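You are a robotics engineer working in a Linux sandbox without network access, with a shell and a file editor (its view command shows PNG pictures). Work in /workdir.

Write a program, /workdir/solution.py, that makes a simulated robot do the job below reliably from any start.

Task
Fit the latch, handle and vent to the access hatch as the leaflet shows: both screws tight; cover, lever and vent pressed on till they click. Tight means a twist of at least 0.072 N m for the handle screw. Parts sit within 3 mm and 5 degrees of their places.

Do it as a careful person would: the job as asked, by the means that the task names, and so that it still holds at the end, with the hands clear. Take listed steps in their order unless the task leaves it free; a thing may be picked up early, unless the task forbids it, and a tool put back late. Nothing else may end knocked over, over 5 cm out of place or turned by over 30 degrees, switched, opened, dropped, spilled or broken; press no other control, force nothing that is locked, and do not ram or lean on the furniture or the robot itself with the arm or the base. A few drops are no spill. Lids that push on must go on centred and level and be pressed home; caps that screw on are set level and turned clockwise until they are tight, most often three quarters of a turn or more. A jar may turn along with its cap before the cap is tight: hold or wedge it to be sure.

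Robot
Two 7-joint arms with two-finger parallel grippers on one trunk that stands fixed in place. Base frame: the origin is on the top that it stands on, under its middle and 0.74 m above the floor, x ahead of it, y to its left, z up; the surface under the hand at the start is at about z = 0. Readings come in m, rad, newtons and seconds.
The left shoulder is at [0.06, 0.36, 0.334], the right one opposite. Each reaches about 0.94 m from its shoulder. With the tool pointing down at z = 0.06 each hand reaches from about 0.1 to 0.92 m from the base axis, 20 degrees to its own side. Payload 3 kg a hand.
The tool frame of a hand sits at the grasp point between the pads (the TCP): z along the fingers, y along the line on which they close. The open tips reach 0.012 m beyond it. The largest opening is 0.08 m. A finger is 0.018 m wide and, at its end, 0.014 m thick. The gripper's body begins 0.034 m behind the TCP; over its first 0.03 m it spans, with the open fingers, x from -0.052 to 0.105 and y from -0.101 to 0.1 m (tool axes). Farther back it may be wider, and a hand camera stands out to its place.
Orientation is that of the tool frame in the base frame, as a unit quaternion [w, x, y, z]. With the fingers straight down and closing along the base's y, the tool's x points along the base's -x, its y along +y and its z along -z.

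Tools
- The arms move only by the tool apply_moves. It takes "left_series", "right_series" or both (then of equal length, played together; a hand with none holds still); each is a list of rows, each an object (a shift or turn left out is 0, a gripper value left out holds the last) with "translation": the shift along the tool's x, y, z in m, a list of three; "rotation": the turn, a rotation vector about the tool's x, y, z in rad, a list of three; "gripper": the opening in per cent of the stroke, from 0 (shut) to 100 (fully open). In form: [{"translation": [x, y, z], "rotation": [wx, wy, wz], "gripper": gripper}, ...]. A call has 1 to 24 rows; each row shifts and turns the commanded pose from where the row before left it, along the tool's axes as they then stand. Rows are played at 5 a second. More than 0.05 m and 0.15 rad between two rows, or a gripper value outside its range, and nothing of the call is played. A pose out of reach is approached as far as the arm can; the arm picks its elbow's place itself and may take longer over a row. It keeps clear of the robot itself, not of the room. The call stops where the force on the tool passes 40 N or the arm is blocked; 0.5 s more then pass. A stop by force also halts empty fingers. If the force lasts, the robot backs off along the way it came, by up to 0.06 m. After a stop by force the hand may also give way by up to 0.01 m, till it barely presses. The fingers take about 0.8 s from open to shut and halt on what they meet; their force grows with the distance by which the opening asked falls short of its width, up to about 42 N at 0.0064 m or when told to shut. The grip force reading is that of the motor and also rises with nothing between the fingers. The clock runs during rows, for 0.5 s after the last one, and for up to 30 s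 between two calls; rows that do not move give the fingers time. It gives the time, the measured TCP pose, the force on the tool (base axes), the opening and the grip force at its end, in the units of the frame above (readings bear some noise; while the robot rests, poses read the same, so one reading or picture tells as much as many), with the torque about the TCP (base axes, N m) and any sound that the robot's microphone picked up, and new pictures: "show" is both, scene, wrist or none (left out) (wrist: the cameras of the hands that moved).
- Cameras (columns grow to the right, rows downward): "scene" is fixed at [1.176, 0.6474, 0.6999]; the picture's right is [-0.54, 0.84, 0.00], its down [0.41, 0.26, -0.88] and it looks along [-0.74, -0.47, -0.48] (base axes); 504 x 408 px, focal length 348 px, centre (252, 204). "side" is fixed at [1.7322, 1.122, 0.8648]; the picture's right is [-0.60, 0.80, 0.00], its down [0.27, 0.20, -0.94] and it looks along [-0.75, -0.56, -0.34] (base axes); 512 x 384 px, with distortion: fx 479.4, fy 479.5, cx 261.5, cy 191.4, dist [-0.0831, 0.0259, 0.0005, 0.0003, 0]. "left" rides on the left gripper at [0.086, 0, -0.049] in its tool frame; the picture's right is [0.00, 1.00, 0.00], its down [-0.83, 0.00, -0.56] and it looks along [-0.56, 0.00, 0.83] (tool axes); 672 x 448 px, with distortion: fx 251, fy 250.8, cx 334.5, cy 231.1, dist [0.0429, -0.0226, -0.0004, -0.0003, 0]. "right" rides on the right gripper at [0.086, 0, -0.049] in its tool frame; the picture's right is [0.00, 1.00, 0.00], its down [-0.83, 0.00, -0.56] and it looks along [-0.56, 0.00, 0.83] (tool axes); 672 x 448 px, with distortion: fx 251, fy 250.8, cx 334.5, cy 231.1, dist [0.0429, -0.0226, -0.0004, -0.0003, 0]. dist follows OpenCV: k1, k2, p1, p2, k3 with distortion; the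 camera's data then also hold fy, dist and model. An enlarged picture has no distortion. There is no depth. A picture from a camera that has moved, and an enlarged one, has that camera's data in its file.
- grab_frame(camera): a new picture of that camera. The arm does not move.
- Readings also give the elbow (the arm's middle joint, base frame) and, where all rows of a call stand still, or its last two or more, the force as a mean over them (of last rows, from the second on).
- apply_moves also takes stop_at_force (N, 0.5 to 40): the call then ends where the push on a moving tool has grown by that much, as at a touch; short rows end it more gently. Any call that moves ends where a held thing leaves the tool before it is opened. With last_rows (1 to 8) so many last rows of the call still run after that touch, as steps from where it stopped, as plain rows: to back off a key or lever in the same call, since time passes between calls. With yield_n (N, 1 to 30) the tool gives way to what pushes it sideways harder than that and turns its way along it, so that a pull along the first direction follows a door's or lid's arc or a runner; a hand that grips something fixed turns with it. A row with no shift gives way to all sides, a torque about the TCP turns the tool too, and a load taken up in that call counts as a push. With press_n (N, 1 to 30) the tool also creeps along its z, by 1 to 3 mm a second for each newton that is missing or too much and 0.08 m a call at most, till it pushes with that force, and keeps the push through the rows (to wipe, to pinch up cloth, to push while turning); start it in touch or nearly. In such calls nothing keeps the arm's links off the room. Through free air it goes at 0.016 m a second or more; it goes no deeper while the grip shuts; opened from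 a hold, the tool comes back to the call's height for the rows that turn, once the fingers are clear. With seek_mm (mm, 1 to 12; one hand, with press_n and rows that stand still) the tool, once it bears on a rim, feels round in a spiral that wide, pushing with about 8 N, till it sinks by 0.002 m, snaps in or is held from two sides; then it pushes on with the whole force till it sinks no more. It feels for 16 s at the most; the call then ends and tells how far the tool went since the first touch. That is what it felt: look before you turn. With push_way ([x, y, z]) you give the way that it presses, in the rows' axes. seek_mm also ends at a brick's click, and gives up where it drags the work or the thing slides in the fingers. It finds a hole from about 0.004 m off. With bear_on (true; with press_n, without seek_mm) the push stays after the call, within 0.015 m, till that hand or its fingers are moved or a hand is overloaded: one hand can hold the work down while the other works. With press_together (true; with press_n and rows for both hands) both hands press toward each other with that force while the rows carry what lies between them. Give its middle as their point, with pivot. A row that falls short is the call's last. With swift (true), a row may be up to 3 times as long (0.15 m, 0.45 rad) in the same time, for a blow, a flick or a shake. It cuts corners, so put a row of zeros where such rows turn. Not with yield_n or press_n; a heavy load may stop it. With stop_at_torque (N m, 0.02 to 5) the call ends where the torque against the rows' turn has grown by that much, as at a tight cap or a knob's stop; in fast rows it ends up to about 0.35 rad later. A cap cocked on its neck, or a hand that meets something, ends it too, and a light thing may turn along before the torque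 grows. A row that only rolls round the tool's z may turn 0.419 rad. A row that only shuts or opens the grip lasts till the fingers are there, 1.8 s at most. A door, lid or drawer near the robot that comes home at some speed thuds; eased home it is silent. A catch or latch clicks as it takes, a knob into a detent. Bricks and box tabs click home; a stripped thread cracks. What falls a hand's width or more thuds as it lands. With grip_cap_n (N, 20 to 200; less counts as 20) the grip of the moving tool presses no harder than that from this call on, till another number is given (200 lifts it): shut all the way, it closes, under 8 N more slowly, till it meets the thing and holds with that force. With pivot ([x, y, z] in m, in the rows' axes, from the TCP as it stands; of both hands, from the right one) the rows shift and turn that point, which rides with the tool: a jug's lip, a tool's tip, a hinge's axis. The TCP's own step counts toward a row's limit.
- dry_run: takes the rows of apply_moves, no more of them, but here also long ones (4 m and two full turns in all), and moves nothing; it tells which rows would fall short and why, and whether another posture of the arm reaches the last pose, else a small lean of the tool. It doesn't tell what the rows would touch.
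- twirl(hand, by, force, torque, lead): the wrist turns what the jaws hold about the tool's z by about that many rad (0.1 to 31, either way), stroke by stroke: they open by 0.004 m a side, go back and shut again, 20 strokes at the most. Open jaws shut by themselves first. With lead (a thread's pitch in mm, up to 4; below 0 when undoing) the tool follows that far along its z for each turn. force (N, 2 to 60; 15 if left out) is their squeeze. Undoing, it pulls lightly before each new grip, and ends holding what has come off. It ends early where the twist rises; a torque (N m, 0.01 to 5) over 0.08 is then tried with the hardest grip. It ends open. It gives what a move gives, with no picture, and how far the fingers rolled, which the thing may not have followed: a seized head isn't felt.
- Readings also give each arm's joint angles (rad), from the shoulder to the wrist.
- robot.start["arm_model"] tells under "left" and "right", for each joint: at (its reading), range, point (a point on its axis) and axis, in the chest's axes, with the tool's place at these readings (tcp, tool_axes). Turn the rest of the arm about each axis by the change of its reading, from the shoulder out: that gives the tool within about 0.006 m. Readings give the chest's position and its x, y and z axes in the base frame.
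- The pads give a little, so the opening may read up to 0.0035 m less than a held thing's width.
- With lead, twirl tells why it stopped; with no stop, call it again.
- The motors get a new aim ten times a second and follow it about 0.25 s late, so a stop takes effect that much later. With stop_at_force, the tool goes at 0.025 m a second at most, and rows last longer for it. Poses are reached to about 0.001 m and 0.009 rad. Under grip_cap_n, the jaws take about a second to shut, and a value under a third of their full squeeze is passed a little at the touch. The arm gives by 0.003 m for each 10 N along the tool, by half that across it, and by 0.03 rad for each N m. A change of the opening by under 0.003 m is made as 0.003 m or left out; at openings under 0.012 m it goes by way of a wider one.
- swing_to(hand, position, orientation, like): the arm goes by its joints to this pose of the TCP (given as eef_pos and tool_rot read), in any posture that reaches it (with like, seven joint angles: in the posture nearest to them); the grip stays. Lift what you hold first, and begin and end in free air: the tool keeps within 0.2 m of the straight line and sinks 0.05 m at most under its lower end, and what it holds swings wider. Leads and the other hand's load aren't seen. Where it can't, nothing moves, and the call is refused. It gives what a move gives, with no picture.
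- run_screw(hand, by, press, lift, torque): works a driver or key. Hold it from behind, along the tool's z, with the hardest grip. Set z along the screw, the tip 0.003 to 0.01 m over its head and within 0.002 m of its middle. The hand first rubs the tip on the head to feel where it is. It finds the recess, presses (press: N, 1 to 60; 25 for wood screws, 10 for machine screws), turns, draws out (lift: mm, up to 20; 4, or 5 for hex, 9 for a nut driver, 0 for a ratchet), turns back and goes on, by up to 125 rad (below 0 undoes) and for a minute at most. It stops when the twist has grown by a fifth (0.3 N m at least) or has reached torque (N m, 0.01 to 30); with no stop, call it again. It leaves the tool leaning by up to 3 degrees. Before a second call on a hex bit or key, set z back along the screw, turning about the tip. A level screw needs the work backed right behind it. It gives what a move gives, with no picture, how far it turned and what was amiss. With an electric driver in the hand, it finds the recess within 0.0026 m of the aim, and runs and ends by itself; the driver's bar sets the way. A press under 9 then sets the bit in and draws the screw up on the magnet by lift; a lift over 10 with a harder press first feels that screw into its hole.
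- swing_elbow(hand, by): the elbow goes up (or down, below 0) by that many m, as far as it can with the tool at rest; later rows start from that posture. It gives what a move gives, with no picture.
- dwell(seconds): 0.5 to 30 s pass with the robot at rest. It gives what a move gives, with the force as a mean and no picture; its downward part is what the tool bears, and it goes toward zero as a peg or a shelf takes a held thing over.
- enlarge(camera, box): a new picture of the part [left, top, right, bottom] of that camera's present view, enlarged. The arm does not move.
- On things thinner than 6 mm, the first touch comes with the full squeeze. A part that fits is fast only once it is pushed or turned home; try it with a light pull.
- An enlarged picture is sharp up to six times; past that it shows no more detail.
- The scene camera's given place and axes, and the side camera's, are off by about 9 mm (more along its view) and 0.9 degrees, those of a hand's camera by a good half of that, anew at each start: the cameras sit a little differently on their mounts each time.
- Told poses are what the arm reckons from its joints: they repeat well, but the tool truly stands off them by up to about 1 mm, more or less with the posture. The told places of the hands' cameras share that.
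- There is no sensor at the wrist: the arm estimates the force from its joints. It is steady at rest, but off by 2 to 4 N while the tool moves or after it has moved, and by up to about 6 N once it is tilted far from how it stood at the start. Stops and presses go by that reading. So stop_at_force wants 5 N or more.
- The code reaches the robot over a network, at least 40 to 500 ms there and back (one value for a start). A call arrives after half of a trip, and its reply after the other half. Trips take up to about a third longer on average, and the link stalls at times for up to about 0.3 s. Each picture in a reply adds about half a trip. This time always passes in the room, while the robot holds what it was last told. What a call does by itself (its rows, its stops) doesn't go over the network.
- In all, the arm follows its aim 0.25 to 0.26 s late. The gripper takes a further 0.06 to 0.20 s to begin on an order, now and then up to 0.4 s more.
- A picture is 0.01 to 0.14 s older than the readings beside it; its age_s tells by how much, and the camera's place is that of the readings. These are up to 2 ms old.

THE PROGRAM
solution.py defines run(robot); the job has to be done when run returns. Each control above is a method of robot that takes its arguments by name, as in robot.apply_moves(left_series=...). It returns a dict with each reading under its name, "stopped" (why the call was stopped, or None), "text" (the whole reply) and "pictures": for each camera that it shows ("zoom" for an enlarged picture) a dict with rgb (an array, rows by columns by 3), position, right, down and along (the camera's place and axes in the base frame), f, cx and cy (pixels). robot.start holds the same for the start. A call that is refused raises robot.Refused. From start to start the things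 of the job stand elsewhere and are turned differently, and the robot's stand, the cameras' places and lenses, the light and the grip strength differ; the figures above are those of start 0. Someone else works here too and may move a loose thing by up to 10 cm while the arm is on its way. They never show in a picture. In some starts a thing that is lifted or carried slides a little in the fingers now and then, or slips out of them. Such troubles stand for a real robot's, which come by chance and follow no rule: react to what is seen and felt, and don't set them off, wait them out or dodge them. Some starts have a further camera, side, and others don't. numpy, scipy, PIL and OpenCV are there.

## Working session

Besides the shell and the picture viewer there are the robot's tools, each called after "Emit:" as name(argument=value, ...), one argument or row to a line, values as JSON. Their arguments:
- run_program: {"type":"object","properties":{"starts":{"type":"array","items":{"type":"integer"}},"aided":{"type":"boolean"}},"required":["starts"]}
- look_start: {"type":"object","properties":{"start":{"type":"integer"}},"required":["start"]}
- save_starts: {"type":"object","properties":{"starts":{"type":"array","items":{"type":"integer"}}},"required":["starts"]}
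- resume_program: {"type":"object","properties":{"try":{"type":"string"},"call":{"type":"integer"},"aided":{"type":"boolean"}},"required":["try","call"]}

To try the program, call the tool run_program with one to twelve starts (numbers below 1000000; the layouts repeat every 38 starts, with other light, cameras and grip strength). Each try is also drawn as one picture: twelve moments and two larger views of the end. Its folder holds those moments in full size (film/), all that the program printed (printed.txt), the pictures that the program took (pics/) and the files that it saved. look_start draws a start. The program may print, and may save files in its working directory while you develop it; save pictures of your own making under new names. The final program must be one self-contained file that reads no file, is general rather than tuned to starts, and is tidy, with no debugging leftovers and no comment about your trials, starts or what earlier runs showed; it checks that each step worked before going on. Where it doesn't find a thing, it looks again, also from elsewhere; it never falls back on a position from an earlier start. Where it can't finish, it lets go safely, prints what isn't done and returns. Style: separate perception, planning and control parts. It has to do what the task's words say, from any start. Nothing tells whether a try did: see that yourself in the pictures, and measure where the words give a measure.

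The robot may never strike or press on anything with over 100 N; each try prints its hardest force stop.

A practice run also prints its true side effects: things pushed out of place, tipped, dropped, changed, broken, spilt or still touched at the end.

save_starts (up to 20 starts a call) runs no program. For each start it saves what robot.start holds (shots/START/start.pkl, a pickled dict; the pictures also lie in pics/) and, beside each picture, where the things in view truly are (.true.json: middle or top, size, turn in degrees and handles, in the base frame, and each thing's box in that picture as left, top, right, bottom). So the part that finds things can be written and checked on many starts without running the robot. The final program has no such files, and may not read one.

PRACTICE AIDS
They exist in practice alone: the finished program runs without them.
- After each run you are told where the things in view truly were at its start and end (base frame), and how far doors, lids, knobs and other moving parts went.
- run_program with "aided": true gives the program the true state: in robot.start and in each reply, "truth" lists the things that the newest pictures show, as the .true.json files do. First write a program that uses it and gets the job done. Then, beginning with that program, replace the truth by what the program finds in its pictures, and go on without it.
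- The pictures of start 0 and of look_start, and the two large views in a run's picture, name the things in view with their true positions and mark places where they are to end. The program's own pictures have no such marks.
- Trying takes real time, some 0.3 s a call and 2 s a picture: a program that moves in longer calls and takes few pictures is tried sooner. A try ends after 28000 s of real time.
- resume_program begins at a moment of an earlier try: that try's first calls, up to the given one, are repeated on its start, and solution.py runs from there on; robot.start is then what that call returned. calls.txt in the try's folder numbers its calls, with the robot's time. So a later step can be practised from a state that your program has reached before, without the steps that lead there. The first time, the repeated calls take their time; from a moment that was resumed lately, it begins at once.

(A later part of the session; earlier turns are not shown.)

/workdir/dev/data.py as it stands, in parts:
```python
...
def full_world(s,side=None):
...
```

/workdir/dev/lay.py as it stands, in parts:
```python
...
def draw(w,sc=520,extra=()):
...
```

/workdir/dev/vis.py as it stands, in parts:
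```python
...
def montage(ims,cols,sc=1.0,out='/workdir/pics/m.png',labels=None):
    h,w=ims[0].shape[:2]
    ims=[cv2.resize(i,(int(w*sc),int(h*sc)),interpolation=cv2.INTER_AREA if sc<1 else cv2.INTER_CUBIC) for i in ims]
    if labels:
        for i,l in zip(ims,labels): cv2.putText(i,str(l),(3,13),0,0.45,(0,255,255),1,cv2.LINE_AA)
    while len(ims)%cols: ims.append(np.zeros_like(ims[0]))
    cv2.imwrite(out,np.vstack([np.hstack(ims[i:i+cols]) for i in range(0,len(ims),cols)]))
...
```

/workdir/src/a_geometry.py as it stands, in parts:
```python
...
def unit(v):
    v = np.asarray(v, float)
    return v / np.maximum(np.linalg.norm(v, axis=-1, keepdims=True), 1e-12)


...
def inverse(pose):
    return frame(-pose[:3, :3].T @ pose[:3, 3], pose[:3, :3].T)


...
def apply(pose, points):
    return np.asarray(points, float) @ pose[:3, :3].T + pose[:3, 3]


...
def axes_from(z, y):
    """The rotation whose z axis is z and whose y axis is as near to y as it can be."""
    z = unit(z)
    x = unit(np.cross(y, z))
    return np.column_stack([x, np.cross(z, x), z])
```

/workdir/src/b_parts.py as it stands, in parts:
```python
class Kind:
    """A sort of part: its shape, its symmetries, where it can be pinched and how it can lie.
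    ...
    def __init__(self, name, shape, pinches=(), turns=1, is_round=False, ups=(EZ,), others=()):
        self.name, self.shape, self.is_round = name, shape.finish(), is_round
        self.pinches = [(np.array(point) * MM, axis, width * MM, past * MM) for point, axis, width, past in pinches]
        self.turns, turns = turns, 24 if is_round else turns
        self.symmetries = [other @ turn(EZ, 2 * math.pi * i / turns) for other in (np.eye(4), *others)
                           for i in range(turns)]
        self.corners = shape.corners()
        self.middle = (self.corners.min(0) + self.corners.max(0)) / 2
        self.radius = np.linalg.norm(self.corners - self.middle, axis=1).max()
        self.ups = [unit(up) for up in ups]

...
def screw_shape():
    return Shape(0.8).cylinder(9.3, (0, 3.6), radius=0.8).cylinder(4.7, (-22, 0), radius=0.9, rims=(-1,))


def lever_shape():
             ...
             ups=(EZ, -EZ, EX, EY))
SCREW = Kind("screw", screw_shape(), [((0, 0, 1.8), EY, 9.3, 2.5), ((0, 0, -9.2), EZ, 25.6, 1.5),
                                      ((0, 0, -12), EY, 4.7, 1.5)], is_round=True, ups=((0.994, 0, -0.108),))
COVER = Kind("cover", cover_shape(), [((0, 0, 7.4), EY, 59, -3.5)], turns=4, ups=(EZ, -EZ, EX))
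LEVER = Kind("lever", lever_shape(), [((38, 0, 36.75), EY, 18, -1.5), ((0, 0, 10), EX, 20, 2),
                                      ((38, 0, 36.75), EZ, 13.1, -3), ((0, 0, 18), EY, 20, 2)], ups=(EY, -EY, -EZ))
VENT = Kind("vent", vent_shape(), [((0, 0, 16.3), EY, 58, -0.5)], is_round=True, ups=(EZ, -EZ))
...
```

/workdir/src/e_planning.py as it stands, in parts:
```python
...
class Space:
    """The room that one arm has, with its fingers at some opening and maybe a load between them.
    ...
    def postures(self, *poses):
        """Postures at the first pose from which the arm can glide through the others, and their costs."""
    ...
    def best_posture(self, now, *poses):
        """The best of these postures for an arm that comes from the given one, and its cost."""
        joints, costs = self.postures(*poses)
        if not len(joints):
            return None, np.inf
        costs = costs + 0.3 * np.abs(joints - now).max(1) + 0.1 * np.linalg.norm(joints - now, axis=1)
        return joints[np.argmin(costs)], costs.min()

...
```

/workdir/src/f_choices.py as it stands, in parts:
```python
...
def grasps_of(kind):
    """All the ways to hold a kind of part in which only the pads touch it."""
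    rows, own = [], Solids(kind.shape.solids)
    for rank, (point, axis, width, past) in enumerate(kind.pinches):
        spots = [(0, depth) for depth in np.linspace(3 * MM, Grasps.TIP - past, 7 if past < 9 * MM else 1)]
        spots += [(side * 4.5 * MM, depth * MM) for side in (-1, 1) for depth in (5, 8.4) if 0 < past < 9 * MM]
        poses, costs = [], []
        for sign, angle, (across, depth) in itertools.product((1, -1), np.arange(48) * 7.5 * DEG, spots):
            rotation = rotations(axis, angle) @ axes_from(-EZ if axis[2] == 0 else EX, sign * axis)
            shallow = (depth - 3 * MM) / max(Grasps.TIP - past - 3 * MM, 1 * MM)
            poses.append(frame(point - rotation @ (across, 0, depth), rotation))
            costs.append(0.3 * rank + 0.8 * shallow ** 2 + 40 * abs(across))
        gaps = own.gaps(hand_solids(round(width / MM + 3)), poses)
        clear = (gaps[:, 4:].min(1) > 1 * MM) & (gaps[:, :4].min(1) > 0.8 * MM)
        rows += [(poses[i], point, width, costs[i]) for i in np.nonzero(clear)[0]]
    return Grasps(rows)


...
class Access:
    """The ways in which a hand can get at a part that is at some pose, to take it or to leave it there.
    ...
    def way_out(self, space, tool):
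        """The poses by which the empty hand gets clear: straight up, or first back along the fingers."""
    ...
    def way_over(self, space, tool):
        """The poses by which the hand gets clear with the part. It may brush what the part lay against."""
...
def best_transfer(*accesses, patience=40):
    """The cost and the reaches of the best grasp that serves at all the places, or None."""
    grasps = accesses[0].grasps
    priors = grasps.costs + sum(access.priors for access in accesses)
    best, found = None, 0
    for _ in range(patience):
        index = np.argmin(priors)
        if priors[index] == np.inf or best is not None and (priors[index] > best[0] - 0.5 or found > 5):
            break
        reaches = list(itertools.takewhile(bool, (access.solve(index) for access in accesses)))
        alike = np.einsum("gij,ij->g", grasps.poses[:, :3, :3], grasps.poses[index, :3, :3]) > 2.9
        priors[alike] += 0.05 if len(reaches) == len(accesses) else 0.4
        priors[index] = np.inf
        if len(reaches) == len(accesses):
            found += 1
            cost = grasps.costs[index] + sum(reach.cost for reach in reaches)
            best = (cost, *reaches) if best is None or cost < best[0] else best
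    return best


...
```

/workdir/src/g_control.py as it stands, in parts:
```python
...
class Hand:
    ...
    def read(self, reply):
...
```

```bash
cd /workdir/dev; for f in lib.py h.py x.py exp_a.py collect.py data.py t19.py t21.py vis.py lay.py; do echo "#### $f"; cat $f; done; cat ../stub.py
```

```text
#### lib.py
import glob as _g
for _f in sorted(_g.glob('/workdir/src/*.py')):
    exec(compile(open(_f).read(),_f,'exec'))
import pickle,json,time,os,sys
np.set_printoptions(precision=4, suppress=True, linewidth=170)
#### h.py
# dev harness: counting proxy, checkpoints, truth conversion
from vis import *
class Proxy:
    def __init__(s,robot,n0=0,verbose=False):
        s._r=robot; s.start=robot.start; s.Refused=robot.Refused; s.n=n0; s.truth={}; s.verbose=verbose; s.last=robot.start; s.note(robot.start)
    def note(s,r):
        for t in r.get('truth') or []:
            k=t['name']
            if k=='handle screw': continue
            s.truth[k]=t
        sc=[t for t in r.get('truth') or [] if t['name']=='handle screw']
        if sc: s.truth['screws']=sc
    def __getattr__(s,name):
        if name.startswith('_'): raise AttributeError(name)
        f=getattr(s._r,name)
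        def call(**k):
            try: r=f(**k)
            except s.Refused as e:
                h=k.get('hand','left'); print('REFUSED',name,{a:np.round(b,3).tolist() if not isinstance(b,str) and a[-6:]!='series' else '' for a,b in k.items()},'from',s.last.get(h+'_joint angles'),s.last.get(h+'_eef_pos'),e); raise
            s.n+=1; s.note(r)
            with open('log.pkl','ab') as o: pickle.dump((s.n,name,k,{a:b for a,b in r.items() if a!='pictures'}),o)
            if 't' in r: s.last=r
            if s.verbose and name not in('enlarge',): print('   #',s.n,name,r.get('t'),r.get('stopped') or '',extra(r))
            return r
        return call
import re
def extra(r):
    L=[l for l in r['text'].split('\n') if not re.match(r'(t:|left_|right_|left joints|right joints|chest|head|truth|stopped)',l.strip()) and l.strip()]
    return ' | '.join(L)[:400]
NAMES=dict(hatch='access hatch',latch='tubular latch',spindle='square spindle',cassette='spring cassette',plate='inner rose plate',cover='rose cover',lever='lever handle',vent='round vent',driver='electric cross screwdriver')
def tpose(n,t):
    c=t['centre']; y=t['yaw']*DEG
    if n=='hatch': return flat(c[0],c[1],0,y+np.pi)@shift(y=.0045)
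    if n=='latch': return flat(c[0],c[1],0,y+np.pi)@shift(y=-.026)
    if n=='spindle': return flat(*c,y)
    if n=='lever': return flat(c[0],c[1],c[2]-.022,y+np.pi/2)@shift(x=-.051)
    if n=='driver': return flat(c[0],c[1],.006,y+np.pi)
    return flat(c[0],c[1],0,y)
def tline(t): return f"{t['name']}: {[round(x*1000) for x in t['centre']]} yaw {t['yaw']} tilt {t['tilt']} z {t['foot_top_z']}" if 'centre' in t and 'yaw' in t else str(t)[:200]
def keep(tag,pic):
    os.makedirs('my',exist_ok=True); pickle.dump(pic,open(f'my/{tag}.pkl','wb'))
    cv2.imwrite(f'my/{tag}.png',np.clip(pic.rgb[...,::-1]*1.4,0,255).astype('u1'))
def checkpoint(tag,robot,state):
    os.makedirs('my',exist_ok=True)
    class P(pickle.Pickler):
        def persistent_id(s,o):
            if o is robot: return 'robot'
            if isinstance(o,Kind): return 'K'+o.name
    P(open(f'my/ck_{tag}.pkl','wb')).dump((robot.n,robot.truth,state)); print('CHECKPOINT',tag,'call',robot.n,'t',robot.last['t'])
def restore(path,robot):
    import lib
    class U(pickle.Unpickler):
        def persistent_load(s,p): return robot if p=='robot' else getattr(lib,p[1:].upper())
    n,tr,state=U(open(path,'rb')).load(); robot.n=n; robot.truth.update(tr); return state
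#### x.py
from h import *
class X:
    def __init__(s,robot,ck=None):
        s.robot=robot=Proxy(robot); s.t0=time.time(); s.k=0
        if ck: s.w,s.H,s.T=restore(ck,robot); s.L=s.H['left']; return
        w=s.w=World(); H=s.H={k:Hand(robot,k,w) for k in('left','right')}; L=s.L=H['left']
        d=robot.truth[NAMES['driver']]; w.bench=flat(d['centre'][0]-.001,d['centre'][1]-.001,0,(d['yaw']-180)*DEG)
        T=s.T={n:Thing(n,globals()[n.upper()],tpose(n,robot.truth[k])) for n,k in NAMES.items() if k in robot.truth}; w.things=list(T.values())
        for i,t in enumerate(robot.truth.get('screws',[])):
            P=SCREW.lying(SCREW.ups[0],0,0,0); a=math.atan2(P[1,2],P[0,2])
            T[f'screw{i}']=Thing('screw',SCREW,SCREW.lying(SCREW.ups[0],*t['centre'][:2],(t['yaw']+90)*DEG-a)); w.things.append(T[f'screw{i}'])
        H['right'].go(plan_rest(H['right']))
        hatch=T['hatch']; pics=[]; eyes=[]
        top=apply(hatch.pose,[[x,y,.055] for x in(-.125,.125) for y in(-.095,.095)])
        rec=apply(hatch.pose@SPINDLE_AXIS,[[x,y,.055] for x in(-.035,.035) for y in(-.035,.057)])
        for pts,dist,sl in((top,.3,25),(top,.3,25),(rec,.16,35),(rec,.16,35),(rec,.16,35)):
            pose,q=plan_view(L,pts,dist,sl*DEG,eyes); L.go(pose,q); p=L.zoom(pts,.012); pics.append(p); eyes.append(place_of(p.pose))
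        for reach in(10,2):
            f=Fit(pics,HATCH.shape,hatch.pose,spread(5,5,0,0,0,2),reach*MM,w.solids([hatch]),mount_spread=spread(5,5,5,.5,.5,.5)); L.mount[:]=L.mount@f.mount_change; hatch.pose=f.pose
        print('mount',show(L.mount),show(hatch.pose),f.score)
    def ck(s,tag): checkpoint(tag,s.robot,(s.w,s.H,s.T))
    def snap(s,tag,p,fit=None):
        s.k+=1; keep(f'{s.k:02d}_{tag}',p)
        if fit: cv2.imwrite(f'my/{s.k:02d}_{tag}.png',overlay(p,fit.shape,fit.pose,blockers=fit.blockers,gain=1.4))
    def refit(s,t,sp=spread(3,3,0,0,0,4),reach=4,kind=None):
        p=s.L.zoom(apply(t.pose,t.kind.corners),.008); f=Fit([p],t.kind.shape,t.pose,sp,reach*MM,s.w.solids([t])); s.snap(t.name,p,f)
        print(' refit',t.name,'%.2f %.2f'%(f.score,f.share),show(inverse(t.pose)@f.pose)); t.pose=f.pose
    def rehatch(s,pts=None):
        t=s.T['hatch']; pts=apply(t.pose@SPINDLE_AXIS,[[x,y,.055] for x in(-.04,.04) for y in(-.04,.06)]) if pts is None else pts
        p=s.L.zoom(pts,.008); bl=s.w.solids([t])+(s.L.load[0].shape.placed(s.L.pose@s.L.load[1]) if s.L.load else [])
        f=Fit([p],HATCH.shape,t.pose,spread(2,2,0,0,0,.3),2*MM,bl,pivot=t.pose@SPINDLE_AXIS); s.snap('hatch',p,f)
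        print(' rehatch %.2f %.2f'%(f.score,f.share),show(inverse(t.pose@SPINDLE_AXIS)@f.pose@SPINDLE_AXIS)); t.pose=f.pose
    def inhand(s,sp=spread(1,.3,.3,.5,1,1),use=True):
        L=s.L; kind,rel=L.load; p=L.zoom(apply(L.pose@rel,kind.corners),.006); f=Fit([p],kind.shape,L.pose@rel,sp,2.5*MM,pivot=L.pose); s.snap('held',p,f)
        new=inverse(L.pose)@f.pose; print(' inhand %.2f %.2f'%(f.score,f.share),show(new@inverse(rel)),'gap',L.opening)
        if use: L.load=(kind,new)
    def options(s,t,base,syms,rel,lift=.04,opening=.08):
        return [(0,[moved(base@S@rel,EZ*lift),base@S@rel],S) for S in syms]
    def pick(s,t,grasp,width,syms=None,lift=.05,sp=spread(3,3,0,0,0,4)):
        L=s.L; op=min(.08,width+.016); space=L.space(op,[t]); syms=syms or t.kind.symmetries
        opts=[o for o in s.options(t,t.pose,syms,grasp,lift) if space.hand_gaps([o[1][1]])[0]>0]
        _,q,o=cheapest(space,L.joints,opts); S=o[2]; L.set_opening(op); L.go(o[1][0],q); s.refit(t,sp)
        g=t.pose@S@grasp; L.glide(moved(g,EZ*.012)); L.glide(g,step=4*MM); print(' at grasp err',show(inverse(g)@L.pose),L.force)
        r=L.set_opening(0); print(' gap',L.opening,r['left_grasp_force'],L.force)
        L.load=(t.kind,inverse(L.pose)@t.pose@S); t.pose=None; L.glide(moved(L.aim,EZ*lift)); s.inhand()
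    def over(s,goal,way,back,syms=None):
        L=s.L; kind,rel=L.load; space=L.space(); syms=syms or kind.symmetries
        opts=[]
        for S in syms:
            g=goal@S@inverse(rel); hv=space.lifted(moved(g,-way*back))
            if space.hand_gaps([moved(g,-way*.02*(abs(way[2])<.5))])[0]>-.003 and hv is not None: opts.append((0,[hv,g],S))
        _,q,o=cheapest(space,L.joints,opts); L.go(o[1][0],q); return o[2]
    def rel(s,n):
        t=s.robot.truth[NAMES[n]]; h=s.robot.truth[NAMES['hatch']]; c=apply(inverse(tpose('hatch',h)),t['centre'])
        print('  TRUTH',n,(c*1000).round(1),'yaw',t['yaw']-h['yaw'],'tilt',t['tilt'],t['foot_top_z'],'hatch',h['centre'],h['yaw'])
    def st(s,tag,r,goal=None):
        L=s.L; print(' ',tag,'F',L.force,'off',show(inverse(goal)@L.pose@L.load[1]) if goal is not None else show(L.pose)[0],r['stopped'] or '',extra(r))
    def release(s,t,pose,extra=.006,lift=.05):
        L=s.L; L.set_opening(L.opening+extra); t.pose=pose; L.load=None; L.aim=L.pose; L.glide(moved(L.aim,EZ*lift))
def top(z,yaw=0,x=0,y=0): return frame((x,y,z),downward(yaw))
class Single:
    def __init__(s,rel,width): s.poses=inverse(rel)[None]; s.widths=np.array([width]); s.costs=np.zeros(1)
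def take(s,t,reach,sp=spread(3,3,0,0,0,4)):
    L=s.L; g=grasps_of(t.kind); old=t.pose
    L.set_opening(reach.opening); L.go(reach.out[-1],L.space(None,[t]).best_posture(L.joints,reach.out[-1],reach.tool,reach.over)[0]); s.refit(t,sp)
    C=t.pose@inverse(old); tool=C@reach.tool
    L.glide(*[C@p for p in reach.out[:-1]],blend(tool,C@reach.out[0],.3)); r=L.glide(tool,step=5*MM,stop_at_force=8)
    print(' at grasp err',show(inverse(tool)@L.pose),L.force,r['stopped'],'lean %.0f'%(np.arccos(-tool[2,2])/DEG),'pinch',show(inverse(g.poses[reach.joints]))[0])
    r=L.set_opening(0); print(' gap',L.opening,r['left_grasp_force'],L.force)
    L.load=(t.kind,inverse(L.pose)@t.pose@reach.symmetry); t.pose=None; L.glide(reach.over); s.inhand()
def plan(s,t,seat,way=-.045*EZ):
    g=grasps_of(t.kind); a=Access(s.L,t.kind,t.pose,g,.008,[t]); b=Access(s.L,t.kind,seat,g,.005,[t],way=way,wanted=np.isfinite(a.costs.min(1)))
    return best_transfer(a,b)
def hover(s,seat,way=-.045*EZ):
    L=s.L; kind,rel=L.load; r=Access(L,kind,seat,Single(rel,L.opening),.005,way=way).solve(0)
    L.go(r.over,L.space().best_posture(L.joints,r.over,r.tool)[0]); return r
def tool_for(s,pose): return pose@inverse(s.L.load[1])
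X.take=take; X.plan=plan; X.hover=hover; X.tool=tool_for
#### exp_a.py
from x import *
def run(robot):
    s=X(robot); L=s.L; T=s.T; h=T['hatch']; s.inhand=lambda sp=spread(1,.3,1,.5,1,1),f=s.inhand: f(sp)
    seat=lambda back=0: h.pose@shift(-.062,.0377+back,.0235)
    t=T['latch']; way=-h.pose[:3,1]; _,a,b=s.plan(t,seat(.027),way*.058); s.take(t,a)
    s.hover(seat(.027),way*.058); s.inhand()
    r=L.glide(s.tool(seat(.078)))
    r=L.glide(s.tool(seat(.027)),step=5*MM,stop_at_force=10); s.st('in',r,seat())
    s.release(t,L.pose@L.load[1],.012)
    L.set_opening(.024)
    p0=t.pose@top(.0135,-np.pi/2,y=.0603+.009+.006); p1=seat()@top(.0135,-np.pi/2,y=.0603+.009)
    if difference(p0,L.pose)[1]>2: p0=p0@turn(EZ,np.pi); p1=p1@turn(EZ,np.pi)
    L.glide(moved(p0,EZ*.05),p0)
    r=L.glide(p1,step=3*MM,stop_at_force=8)
    L.glide(p0,moved(p0,EZ*.05)); t.pose=seat(); s.rel('latch'); s.ck('latch')
    t=T['spindle']; seat=lambda z=0: h.pose@SPINDLE_AXIS@shift(z=.054+z)
    _,a,b=s.plan(t,seat()); s.take(t,a,spread(2,2,.3,3,3,5)); print(L.joints); r=s.hover(seat()); S=r.symmetry; s.rehatch(); s.inhand()
    r=L.glide(s.tool(seat(.028)@S))
    r=L.glide(s.tool(seat(-.02)@S),step=5*MM,stop_at_force=8); s.st('in',r,seat()@S)
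    s.release(t,seat()@S); s.refit(t,spread(1,1,.1,.1,.1,3)); print(show(inverse(seat()@S)@t.pose)); s.rel('spindle'); s.ck('spindle')
    for n,z0,deep in(('cassette',.0525,.0015),('plate',.0535,.003)):
        t=T[n]; seat=lambda z=0: h.pose@SPINDLE_AXIS@shift(z=z0+z)
        _,a,b=s.plan(t,seat(-.001)); s.take(t,a); r=s.hover(seat()); S=r.symmetry; s.rehatch(); s.inhand()
        r=L.glide(s.tool(seat(-deep)@S),step=5*MM,stop_at_force=8); s.st('in',r,seat()@S)
        s.release(t,L.pose@L.load[1],.005); s.refit(t,spread(.5,.5,5,1,1,1),8); print(show(inverse(h.pose@SPINDLE_AXIS@S)@t.pose)); s.rel(n); s.rel('spindle'); s.ck(n)
    for n in('screw0','screw1'):
        t=T[n]; c=t.middle; pts=c+np.array([[.02,.02,0],[-.02,-.02,0],[.02,-.02,0],[-.02,.02,0]]); L.set_opening(.08); L.go(*plan_view(L,pts,.16)); p=L.zoom(pts)
        fs=[Fit([p],SCREW.shape,SCREW.lying(SCREW.ups[0],c[0],c[1],a),spread(3,3,0,0,0,15),4*MM) for a in np.arange(12)*np.pi/6]; f=max(fs,key=lambda f:f.score); t.pose=f.pose; s.snap(n,p,f); print(n,f.score,show(f.pose))
    s.ck('screws')
#### collect.py
from x import *
def run(robot):
    robot=Proxy(robot); w=World(); H={k:Hand(robot,k,w) for k in('left','right')}; D=dict(pics=[])
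    def note(tag,p,hand): D['pics'].append((tag,robot.n,hand.side,getattr(p,'tool',hand.pose),hand.opening))
    for h in H.values(): h.glide(frame((*h.pose[:2,3],.46),h.pose[:3,:3]),step=.045)
    for h in H.values():
        P=plan_rest(h); d=np.array([.5,0])-P[:2,3]; P[:3,:3]=downward(math.atan2(d[1],d[0]),5*DEG); h.go(P)
    for h in H.values():
        r=robot.grab_frame(camera=h.side); note('wide',None,h)
    d=robot.truth[NAMES['driver']]; w.bench=flat(d['centre'][0]-.001,d['centre'][1]-.001,0,(d['yaw']-180)*DEG)
    D['bench0']=w.bench; w.things=[Thing('driver',DRIVER,w.bench@DRIVER_IN_HOLDER)]
    def reach(h): return sum(len(h.space().postures(w.bench@top(.25,0,x,y))[0])>0 for x in(0,.25,.5) for y in(0,.1,.2))
    sc={k:reach(h) for k,h in H.items()}; print(sc)
    L=H['left'] if abs(yaw_of(w.bench))<.4 else H['right']; D['side']=L.side
    tiles=[(x,y) for y,xs in((.18,(-.06,.19,.44)),(-.01,(.44,.19,-.06))) for x in xs]; eyes={}; pics=[]
    for rnd in range(2):
        for x,y in tiles:
            pts=apply(w.bench,[(x+a,y+b,0.004) for a in np.linspace(-.125,.125,9) for b in np.linspace(-.095,.095,7)])
            pts=pts[w.obstacles(L.side).distances(pts).min(-1)>0]
            if rnd:
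                hid=hidden(pts,eyes[x,y][0],w.solids()); tg=np.vstack([pts]+[pts[hid]]*3)
            else: tg=pts
            try: L.go(*plan_view(L,tg,.33,(12 if rnd==0 else 20)*DEG,eyes.get((x,y),())))
            except Trouble as e: print('tile',x,y,e); eyes.setdefault((x,y),[place_of(L.pose)]); continue
            p=L.zoom(pts,.012); note('tile',p,L); eyes.setdefault((x,y),[]).append(place_of(p.pose)); pics.append(p)
        if rnd==0: hatch=Thing('hatch',HATCH,tpose('hatch',robot.truth[NAMES['hatch']])); w.things.append(hatch)
    rec=apply(hatch.pose@SPINDLE_AXIS,[[x,y,.055] for x in(-.035,.035) for y in(-.035,.057)]); ey=[]
    for i in range(3):
        L.go(*plan_view(L,rec,.16,35*DEG,ey)); p=L.zoom(rec,.012); note('recess',p,L); pics.append(p); ey.append(place_of(p.pose))
    for reach in(10,2):
        f=Fit(pics,HATCH.shape,hatch.pose,spread(5,5,0,0,0,2),reach*MM,w.solids([hatch]),mount_spread=spread(5,5,5,.5,.5,.5)); L.mount[:]=L.mount@f.mount_change; hatch.pose=f.pose
    print('mount',show(L.mount),f.score); D['mount']=L.mount; D['hatch']=hatch.pose
    lv=robot.truth[NAMES['lever']]; c=np.array(lv['centre']); w.things.append(Thing('x',Kind('x',Shape().cylinder(110,(-20,30))),frame(c)))
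    pts=c+np.array([[x,y,0] for x in(-.05,0,.05) for y in(-.05,0,.05)]); pts[:,2]=max(c[2],.021); ey=[]
    for i in range(4):
        try: L.go(*plan_view(L,pts,.2,30*DEG,ey,without=w.things[-1:]))
        except Trouble as e: print('lever',e); continue
        p=L.zoom(pts,.02); note('lever',p,L); ey.append(place_of(p.pose))
    log=[]; f=open('log.pkl','rb')
    try:
        while 1: log.append(pickle.load(f))
    except EOFError: pass
    tr={}
    for r in [robot.start]+[l[3] for l in log]:
        for t in r.get('truth') or []:
            k=t['name']
            if k=='handle screw': k+=str(tuple(np.round(np.array(t['centre'][:2])*50)))
            tr[k]=t
    D['truth']=list(tr.values()); pickle.dump(D,open('data.pkl','wb')); print('screws',sum(t['name']=='handle screw' for t in D['truth']))
#### data.py
from lay import *
def dirs():
    out={}
    for f in sorted(glob.glob('/workdir/runs/*/data.pkl')):
        d=os.path.dirname(f); out[int(d.split('start')[1])%38]=d
    return out
TOLD=None
def load_data(d,mount=True):
    D=load(d+'/data.pkl'); z=sorted(glob.glob(d+'/pics/*_zoom.json')); D['m']=m=D['mount'].copy() if mount else np.eye(4)
    rd=lambda f:dict(json.load(open(f)),rgb=cv2.imread(f[:-4]+'png')[...,::-1])
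    P=D['P']=collections.defaultdict(list)
    for (tag,n,side,tool,op),f in zip([p for p in D['pics'] if p[0]!='wide'],z):
        p=Picture(rd(f),m); p.tool=tool; p.in_the_way=hand_shape(op).placed(tool)[:9]; P[tag].append(p)
    for side in('left','right'):
        f=sorted(glob.glob(d+f'/pics/*_{side}.json'))[-1]; P['wide'].append(Picture(rd(f)))
    D['by']={t['name']:t for t in D['truth']}
    return D
def cal_data(s):
    d=dirs()[s]; D=load_data(d,False); c=load(d+'/cal.pkl'); D['m'][:]=c['mount']; D['dir']=d
    w=D['w']=World(); w.bench=c['bench']; w.things=[Thing('hatch',HATCH,c['hatch']),Thing('driver',DRIVER,w.bench@DRIVER_IN_HOLDER)]
    return D
def set_hand(h,P):
    q=h.space().best_posture(h.joints,P)[0]; x,y,z,ww=Rotation.from_matrix(P[:3,:3]).as_quat(); k=h.side
    h.read({k+'_tool_rot':[ww,x,y,z],k+'_eef_pos':P[:3,3],k+'_joint angles':q,k+'_finger_gap':.08,k+'_wrist_force':[0,0,0]})
def full_world(s,side=None):
    d=dirs()[s]; c=load(d+'/cal.pkl'); F=load(d+'/found.pkl')
    class R: start=load(f'/workdir/shots/{s}/start.pkl')
    w=World(); H={k:Hand(R,k,w) for k in('left','right')}; w.bench=c['bench']
    T=dict(hatch=Thing('hatch',HATCH,c['hatch']),driver=Thing('driver',DRIVER,w.bench@DRIVER_IN_HOLDER),spindle=Thing('spindle',SPINDLE,w.bench@SPINDLE_IN_HOLDER))
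    for n,p in F.items(): T[n]=Thing(n,globals()[n.upper().rstrip('01')],p)
    w.things=list(T.values()); main=side or('left' if abs(yaw_of(w.bench))<.3 else 'right'); o=H['right' if main=='left' else 'left']
    set_hand(o,plan_rest(o)); return w,H[main],T
#### t19.py
from data import *
PATCH=np.array([[-.2,-.11],[.59,.31]])
for s in [int(a) for a in sys.argv[1:]] or range(38):
    D=cal_data(s); w=D['w']; P=D['P']; t0=time.time(); out=[]; w.things.append(Thing('spindle',SPINDLE,w.bench@SPINDLE_IN_HOLDER)); res={}
    for n,kind in(('vent',VENT),('cover',COVER),('plate',PLATE),('latch',LATCH),('cassette',CASSETTE),('lever',LEVER),('screw0',SCREW),('screw1',SCREW)):
        S=Solids(w.solids()); lv=[(0,lambda pl:True if kind is LEVER else S.distances(pl[::1,::1]+(0,0,.004)).min(-1)>.003)]
        fs=search_part(kind,P['tile'],w.bench,PATCH,w.shapes(),lv,False); f=fs[0]
        if kind is LEVER:
            f=best_fit(P['tile'],kind.shape,[f.pose],PROPPED_SPREAD,5*MM,w.solids(),4); e0=np.linalg.norm(apply(f.pose,kind.middle)-D['by'][NAMES[n]]['centre'])*1000
            g=best_fit(P['tile']+P['lever'][:2],kind.shape,[f.pose],PROPPED_SPREAD*.6,4*MM,w.solids(),6); out.append('lev %.2f e%.1f ->'%(f.merit,e0)); f=g
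        tr=[t for t in D['truth'] if t['name']==NAMES.get(n,'handle screw')]; e=min(np.linalg.norm(apply(f.pose,kind.middle)-t['centre']) for t in tr)*1000
        if kind in(LEVER,SCREW) or e>2.5: out.append(f'{n[:3]} {f.merit:.2f}/{fs[1].merit if len(fs)>1 else 0:.2f} e{e:.1f}')
        w.things.append(Thing(n,kind,f.pose)); res[n]=f.pose
    print(s,' '.join(out),'%.0f'%(time.time()-t0)); pickle.dump(res,open(D['dir']+'/found.pkl','wb'))
#### t21.py
from data import *
ims=[]
for s in [int(a) for a in sys.argv[1:]] or range(38):
    w,L,T=full_world(s); h=T['hatch'].pose; A=h@SPINDLE_AXIS; out=[]; t0=time.time()
    seats=dict(latch=h@shift(-.062,.0377+.027,.0235),spindle=A@shift(z=.054),cassette=A@shift(z=.0545),plate=A@shift(z=.0535),screw0=A@shift(-.0195,0,.075),screw1=A@shift(.0195,0,.075),cover=A@shift(z=.056),lever=A@shift(z=.071)@turn(EZ,-np.pi/2),vent=h@VENT_AXIS@shift(z=.045))
    for n,seat in seats.items():
        t=T[n]
        for nudge,play in itertools.product(nudges(t.kind,t.pose),(.008,.004)):
            if any(nudge) and play<.008: continue
            r=best_transfer(Access(L,t.kind,t.pose,play,[t],nudge=nudge),patience=12)
            if r: break
        if not r: out.append(n+':NONE')
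        elif any(nudge) or play<.008: out.append(f'{n}:{nudge[0]/DEG:.0f},{nudge[1]/MM:.0f},l{np.arccos(-r[1].tool[2,2])/DEG:.0f}')
        t.pose=seat if n!='latch' else seat@shift(y=-.027)
        if n[:5]=='screw': t.pose=None
        if n=='cassette': t.pose=None
    print(s,*out,'%.0f'%(time.time()-t0),flush=True)
#### vis.py
from lib import *
def load(f): return pickle.load(open(f,'rb'))
def overlay(pic,shape,pose,camera=None,blockers=(),im=None,gain=1.5,col=(0,255,0)):
    if im is None: im=np.clip(pic.rgb[...,::-1]*gain,0,255).astype('u1').copy()
    m=EdgeMatches(pic,pic.pose if camera is None else camera,shape,pose,1*MM,blockers)
    for p in m.pixels: cv2.circle(im,(int(p[0]*16),int(p[1]*16)),16,col,-1,cv2.LINE_AA,4)
    return im
def montage(ims,cols,sc=1.0,out='/workdir/pics/m.png',labels=None):
    h,w=ims[0].shape[:2]
    ims=[cv2.resize(i,(int(w*sc),int(h*sc)),interpolation=cv2.INTER_AREA if sc<1 else cv2.INTER_CUBIC) for i in ims]
    if labels:
        for i,l in zip(ims,labels): cv2.putText(i,str(l),(3,13),0,0.45,(0,255,255),1,cv2.LINE_AA)
    while len(ims)%cols: ims.append(np.zeros_like(ims[0]))
    cv2.imwrite(out,np.vstack([np.hstack(ims[i:i+cols]) for i in range(0,len(ims),cols)]))
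def show(T): return (T[:3,3]*1000).round(2), (vector_of(T[:3,:3])/DEG).round(2)
#### lay.py
from h import *
import glob
def truths(s):
    th={}
    for f in glob.glob(f'/workdir/shots/{s}/pics/*.true.json'):
        for t in json.load(open(f))['things']:
            if 'size' in t: th[(t['name'],tuple(t['centre']))]=t
    return list(th.values())
def screw_pose(t):
    y=t['yaw']*DEG+np.pi/2   # head direction
    return SCREW.lying(SCREW.ups[0],t['centre'][0],t['centre'][1],0), y
def world_of(s):
    d=load(f'/workdir/shots/{s}/start.pkl'); tr=truths(s); by={t['name']:t for t in tr}
    class R: start=d
    w=World(); H={k:Hand(R,k,w) for k in('left','right')}
    dr=by[NAMES['driver']]; w.bench=flat(dr['centre'][0],dr['centre'][1],0,(dr['yaw']-180)*DEG)@shift(-.0005,-.001)
    T={n:Thing(n,globals()[n.upper()],tpose(n,by[k])) for n,k in NAMES.items() if k in by}
    if 'spindle' not in T: T['spindle']=Thing('spindle',SPINDLE,w.bench@SPINDLE_IN_HOLDER)
    if 'lever' in T and by[NAMES['lever']]['tilt']>5: T.pop('lever')
    for i,t in enumerate(t for t in tr if t['name']=='handle screw'):
        P=SCREW.lying(SCREW.ups[0],0,0,0); a=math.atan2(P[1,2],P[0,2])
        T[f'screw{i}']=Thing('screw',SCREW,SCREW.lying(SCREW.ups[0],*t['centre'][:2],(t['yaw']+90)*DEG-a))
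    w.things=list(T.values())
    main='left' if abs(yaw_of(w.bench))<.3 else 'right'; o=H['right' if main=='left' else 'left']
    P=plan_rest(o); q=o.space().best_posture(o.joints,P)[0]
    x,y,z,ww=Rotation.from_matrix(P[:3,:3]).as_quat(); k=o.side
    o.read({k+'_tool_rot':[ww,x,y,z],k+'_eef_pos':P[:3,3],k+'_joint angles':q,k+'_finger_gap':.08,k+'_wrist_force':[0,0,0]})
    return w,H[main],T
def draw(w,sc=520,extra=()):
    im=np.full((int(.5*sc),int(.76*sc),3),255,'u1'); B=inverse(w.bench)
    px=lambda P:np.round(np.c_[(apply(B,P)[:,0]+.17)*sc,(.32-apply(B,P)[:,1])*sc]*8).astype('i4')
    def sol(solids,col,fill=False):
        for so in solids:
            sh=Shape(); sh.solids=[so]; hull=cv2.convexHull(px(sh.corners()))
            (cv2.fillPoly(im,[hull],col,cv2.LINE_AA,3) if fill else cv2.polylines(im,[hull],True,col,1,cv2.LINE_AA,3))
    sol(LEAFLET.placed(w.bench)[:3],(180,180,180)); sol(HOLDERS.placed(w.bench),(40,90,160))
    cv2.polylines(im,[px(apply(w.bench,[[-.1,-.1,0],[.57,-.1,0],[.57,.27,0],[-.1,.27,0]]))],True,(200,220,200),1,cv2.LINE_AA,3)
    for t in w.things:
        if t.pose is not None: sol(t.kind.shape.placed(t.pose),dict(screw=(0,0,255),latch=(0,180,220),plate=(200,100,0),cover=(200,0,200),vent=(0,120,0)).get(t.name,(0,0,0)),t.name in('screw','cassette'))
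    if w.things: sol([(True,w.things[0].pose@VENT_AXIS,np.array([.0225,.0225,.01])),(False,w.things[0].pose@SPINDLE_AXIS,np.array([.0267,.0267,.01]))],(120,120,120))
    sol(extra,(255,0,0))
    return im
import sys
sys.path.insert(0,'/workdir/dev')
exec(open('/workdir/dev/exp.py').read())
```

```bash
cd /workdir/dev; cat > t22.py <<'E'
from data import *
L=[int(a) for a in sys.argv[1:]]
ims=[draw(full_world(s)[0],560) for s in L]
montage(ims,4,labels=L)
E
python3 t22.py 0 4 5 11 13 23 24 28 29 36 2 15 31 35 7 37 3 21 20 12
```

```text
(no output)
```

View /workdir/pics/m.png

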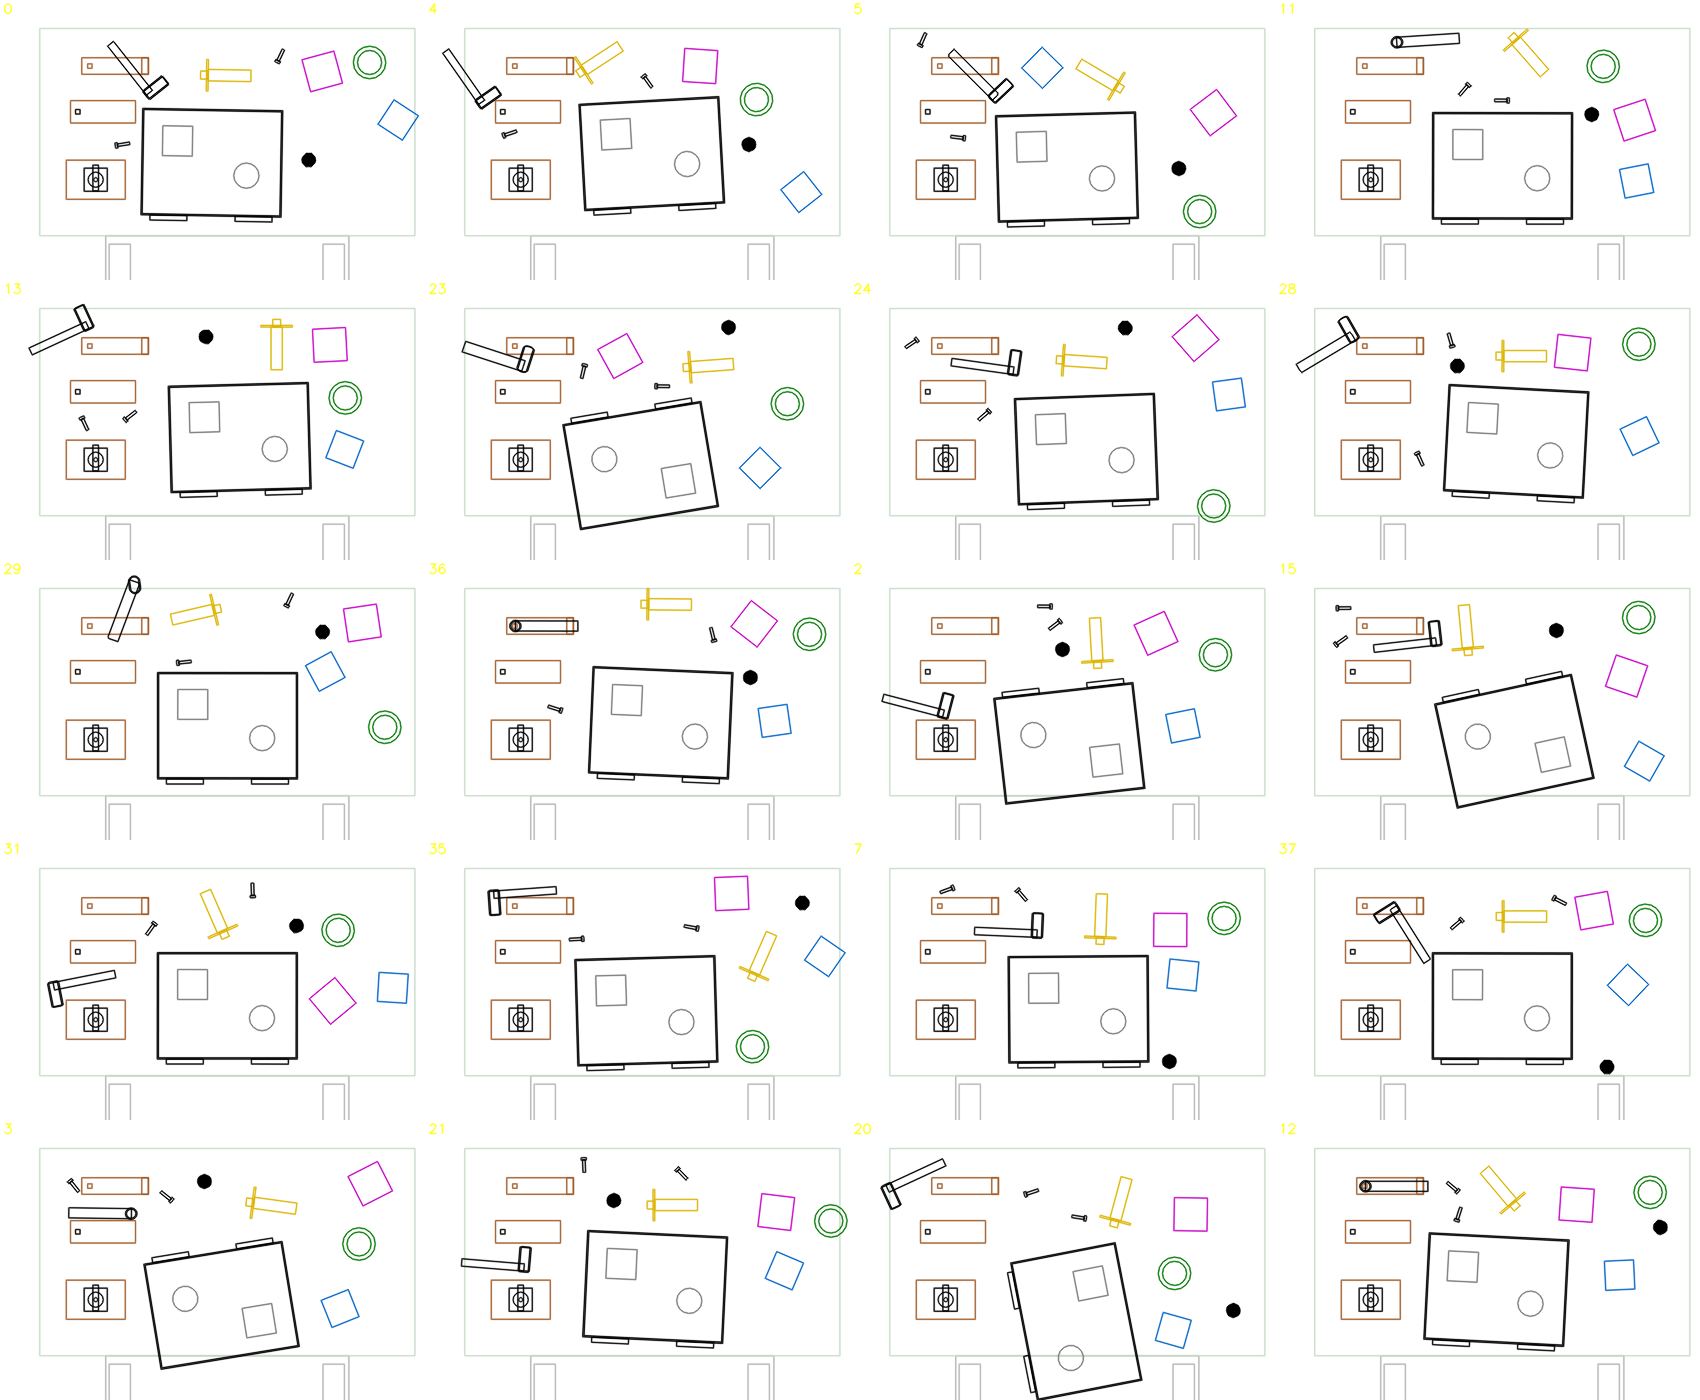

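```bash
cd /workdir/dev; cat > t23.py <<'E'
from data import *
def why(a,row):
    hand,index,tool=a.hand,a.grasp[row],a.tools[row]
    empty=Space(hand.world,hand.arm,a.openings[row],None,a.without)
    held=inverse(a.grasps.poses[index])@inverse(a.kind.symmetries[a.copy[row]])
    loaded=Space(hand.world,hand.arm,a.grasps.widths[index],(a.kind,held),a.without)
    if not len(hand.arm.postures(tool)): return 'ik'
    if not len(empty.postures(tool)[0]): return 'arm'
    out=a.way_out(empty,tool)
    if not out: return 'out'
    over=a.way_over(loaded,tool)
    if not over: return 'over'
    return 'ok' if empty.best_posture(hand.joints,*out[::-1],tool,*over)[1]<np.inf else 'chain'
cases=[(s,'screw') for s in(0,4,5,11,13,23,24,28,29,36)]+[(s,'lever') for s in(0,2,15,24,31,35)]+[(7,'cassette'),(37,'cassette'),(24,'vent'),(3,'spindle'),(21,'spindle')]
for s,nn in cases:
  for n in([nn+'0',nn+'1'] if nn=='screw' else [nn]):
    out=[]
    for side in('left','right'):
        w,L,T=full_world(s,side); t=T[n]
        for k in T:
            if k in('latch','spindle','cassette','plate') and k!=n and nn in('screw','lever','vent'): T[k].pose=None
        a=Access(L,t.kind,t.pose,.004,[t]); rows=np.nonzero(a.costs<np.inf)[0]
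        rs=rows[np.random.default_rng(0).permutation(len(rows))[:25]]
        out.append((len(rows),dict(collections.Counter(why(a,r) for r in rs))))
    print(s,n,(apply(inverse(w.bench),t.middle)*1000).round(0),'bench',(w.bench[:2,3]*1000).round(0),*out,flush=True)
E
export OMP_NUM_THREADS=1; python3 t23.py
```

```text
0 screw0 [330. 221.   6.] bench [292.  90.] (154, {'ok': 25}) (154, {'ik': 24, 'arm': 1})
0 screw1 [48. 63.  6.] bench [292.  90.] (0, {}) (0, {})
4 screw0 [-20.  82.   6.] bench [343.  90.] (0, {}) (0, {})
4 screw1 [227. 176.   6.] bench [343.  90.] (0, {}) (0, {})
5 screw0 [-41. 250.   6.] bench [342.  90.] (352, {'ok': 22, 'chain': 3}) (352, {'arm': 14, 'ik': 3, 'ok': 7, 'chain': 1})
5 screw1 [22. 75.  6.] bench [342.  90.] (0, {}) (0, {})
11 screw0 [234. 142.   6.] bench [293.  90.] (0, {}) (0, {})
11 screw1 [167. 161.   6.] bench [293.  90.] (0, {}) (0, {})
13 screw0 [62. 78.  6.] bench [343.  90.] (0, {}) (0, {})
13 screw1 [-20.  65.   6.] bench [343.  90.] (8, {'ok': 8}) (8, {'arm': 4, 'ok': 4})
23 screw0 [253. 131.   6.] bench [293.  91.] (0, {}) (0, {})
23 screw1 [112. 158.   6.] bench [293.  91.] (68, {'ok': 25}) (68, {'ok': 20, 'arm': 5})
24 screw0 [69. 80.  6.] bench [293.  91.] (0, {}) (0, {})
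24 screw1 [-61. 208.   6.] bench [293.  91.] (246, {'ok': 13, 'arm': 12}) (20, {'arm': 8, 'ok': 12})
28 screw0 [143. 213.   6.] bench [294.  90.] (118, {'ok': 25}) (118, {'ik': 9, 'chain': 2, 'ok': 6, 'arm': 8})
28 screw1 [88.  1.  6.] bench [294.  90.] (0, {}) (0, {})
29 screw0 [158. 138.   6.] bench [293.  90.] (0, {}) (0, {})
29 screw1 [346. 249.   6.] bench [293.  90.] (330, {'ok': 25}) (330, {'ik': 25})
36 screw0 [343. 187.   5.] bench [343.  90.] (104, {'ok': 25}) (104, {'ik': 25})
36 screw1 [61. 56.  6.] bench [343.  90.] (0, {}) (0, {})
0 lever [ 76. 204.  20.] bench [292.  90.] (0, {}) (0, {})
2 lever [-50.  73.  10.] bench [293. 140.] (0, {}) (0, {})
15 lever [ 65. 184.  10.] bench [293.  90.] (0, {}) (0, {})
24 lever [ 73. 180.  10.] bench [293.  91.] (0, {}) (0, {})
31 lever [-22.  56.   9.] bench [293.  90.] (0, {}) (0, {})
35 lever [  4. 212.  10.] bench [292.  90.] (0, {}) (0, {})
7 cassette [399. -74.   4.] bench [292.  90.] (0, {}) (0, {})
37 cassette [422. -84.   5.] bench [292. 140.] (0, {}) (0, {})
24 vent [479. -83.  10.] bench [293.  91.] (0, {}) (0, {})
3 spindle [-32. 121.  40.] bench [243.  90.] (1758, {'arm': 23, 'chain': 2}) (158, {'arm': 25})
21 spindle [-32. 121.  40.] bench [243.  90.] (1762, {'arm': 23, 'ok': 1, 'chain': 1}) (158, {'arm': 25})
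```

```bash
cd /workdir; python3 - <<'E'
import re
p='src/b_parts.py'; s=open(p).read()
s=s.replace('''SCREW = Kind("screw", screw_shape(), [((0, 0, 1.8), EY, 9.3, 2.5), ((0, 0, -9.2), EZ, 25.6, 1.5),
                                      ((0, 0, -12), EY, 4.7, 1.5)], is_round=True, ups=((0.994, 0, -0.108),))''',
'''SCREW = Kind("screw", screw_shape(), [((0, 0, 1.8), EY, 9.3, 2.5), ((0, 0, -9.1), (0.108, 0, 0.994), 26.2, 2)],
             is_round=True, ups=((0.994, 0, -0.108),))''')
s=s.replace('''LEVER = Kind("lever", lever_shape(), [((38, 0, 36.75), EY, 18, -1.5), ((0, 0, 10), EX, 20, 2),
                                      ((38, 0, 36.75), EZ, 13.1, -3), ((0, 0, 18), EY, 20, 2)], ups=(EY, -EY, -EZ))''',
'''LEVER = Kind("lever", lever_shape(), [((0, 0, 10), EX, 20, 2), ((0, 0, 18), EY, 20, 2)]
             + [((x, 0, 36.75), *across) for x in (38, 23, 56, 76) for across in ((EY, 18, -1.5), (EZ, 13.1, -3))],
             ups=(EY, -EY, -EZ))''')
s=s.replace("(np.array(point) * MM, axis, width * MM, past * MM) for","(np.array(point) * MM, unit(axis), width * MM, past * MM) for")
open(p,'w').write(s)
p='src/f_choices.py'; s=open(p).read()
s=s.replace("axes_from(-EZ if axis[2] == 0 else EX, sign * axis)","axes_from(np.cross(axis, EY if axis[0] == 1 else EX), sign * axis)")
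s=s.replace("costs.append(0.3 * rank +","costs.append(0.15 * rank +")
s=s.replace("len(accesses) else 0.4","len(accesses) else 0.7")
open(p,'w').write(s)
E
cd dev; sed -i 's/patience=12/patience=40/' t21.py; export OMP_NUM_THREADS=1; (python3 t21.py $(seq 0 18) > o1 & python3 t21.py $(seq 19 37) > o2; wait); cat o1 o2
```

```text
0 screw1:NONE 20
1 latch:0,-10,l23 3
2 lever:0,-10,l8 4
3 spindle:30,-30,l45 32
4 screw0:-15,0,l15 screw1:-15,0,l28 6
5 screw1:NONE 18
6 5
7 cassette:NONE 8
8 screw1:0,0,l28 5
9 3
10 4
11 screw1:-15,0,l23 5
12 screw0:15,0,l10 5
13 screw0:NONE 16
14 4
15 plate:-30,0,l15 4
16 latch:15,0,l15 screw0:-15,0,l23 screw1:15,0,l6 9
17 3
18 screw0:15,0,l13 4
19 7
20 plate:-15,0,l38 3
21 spindle:0,-30,l45 15
22 plate:15,0,l7 lever:-15,0,l15 6
23 lever:15,0,l27 5
24 screw0:NONE vent:NONE 20
25 screw0:30,-30,l32 screw1:15,0,l30 17
26 screw1:NONE 18
27 plate:0,-10,l0 6
28 screw1:NONE 19
29 5
30 5
31 lever:NONE 4
32 3
33 screw1:-15,0,l30 lever:0,-10,l9 6
34 4
35 screw1:-15,0,l7 4
36 screw1:NONE 16
37 cassette:NONE 8
```

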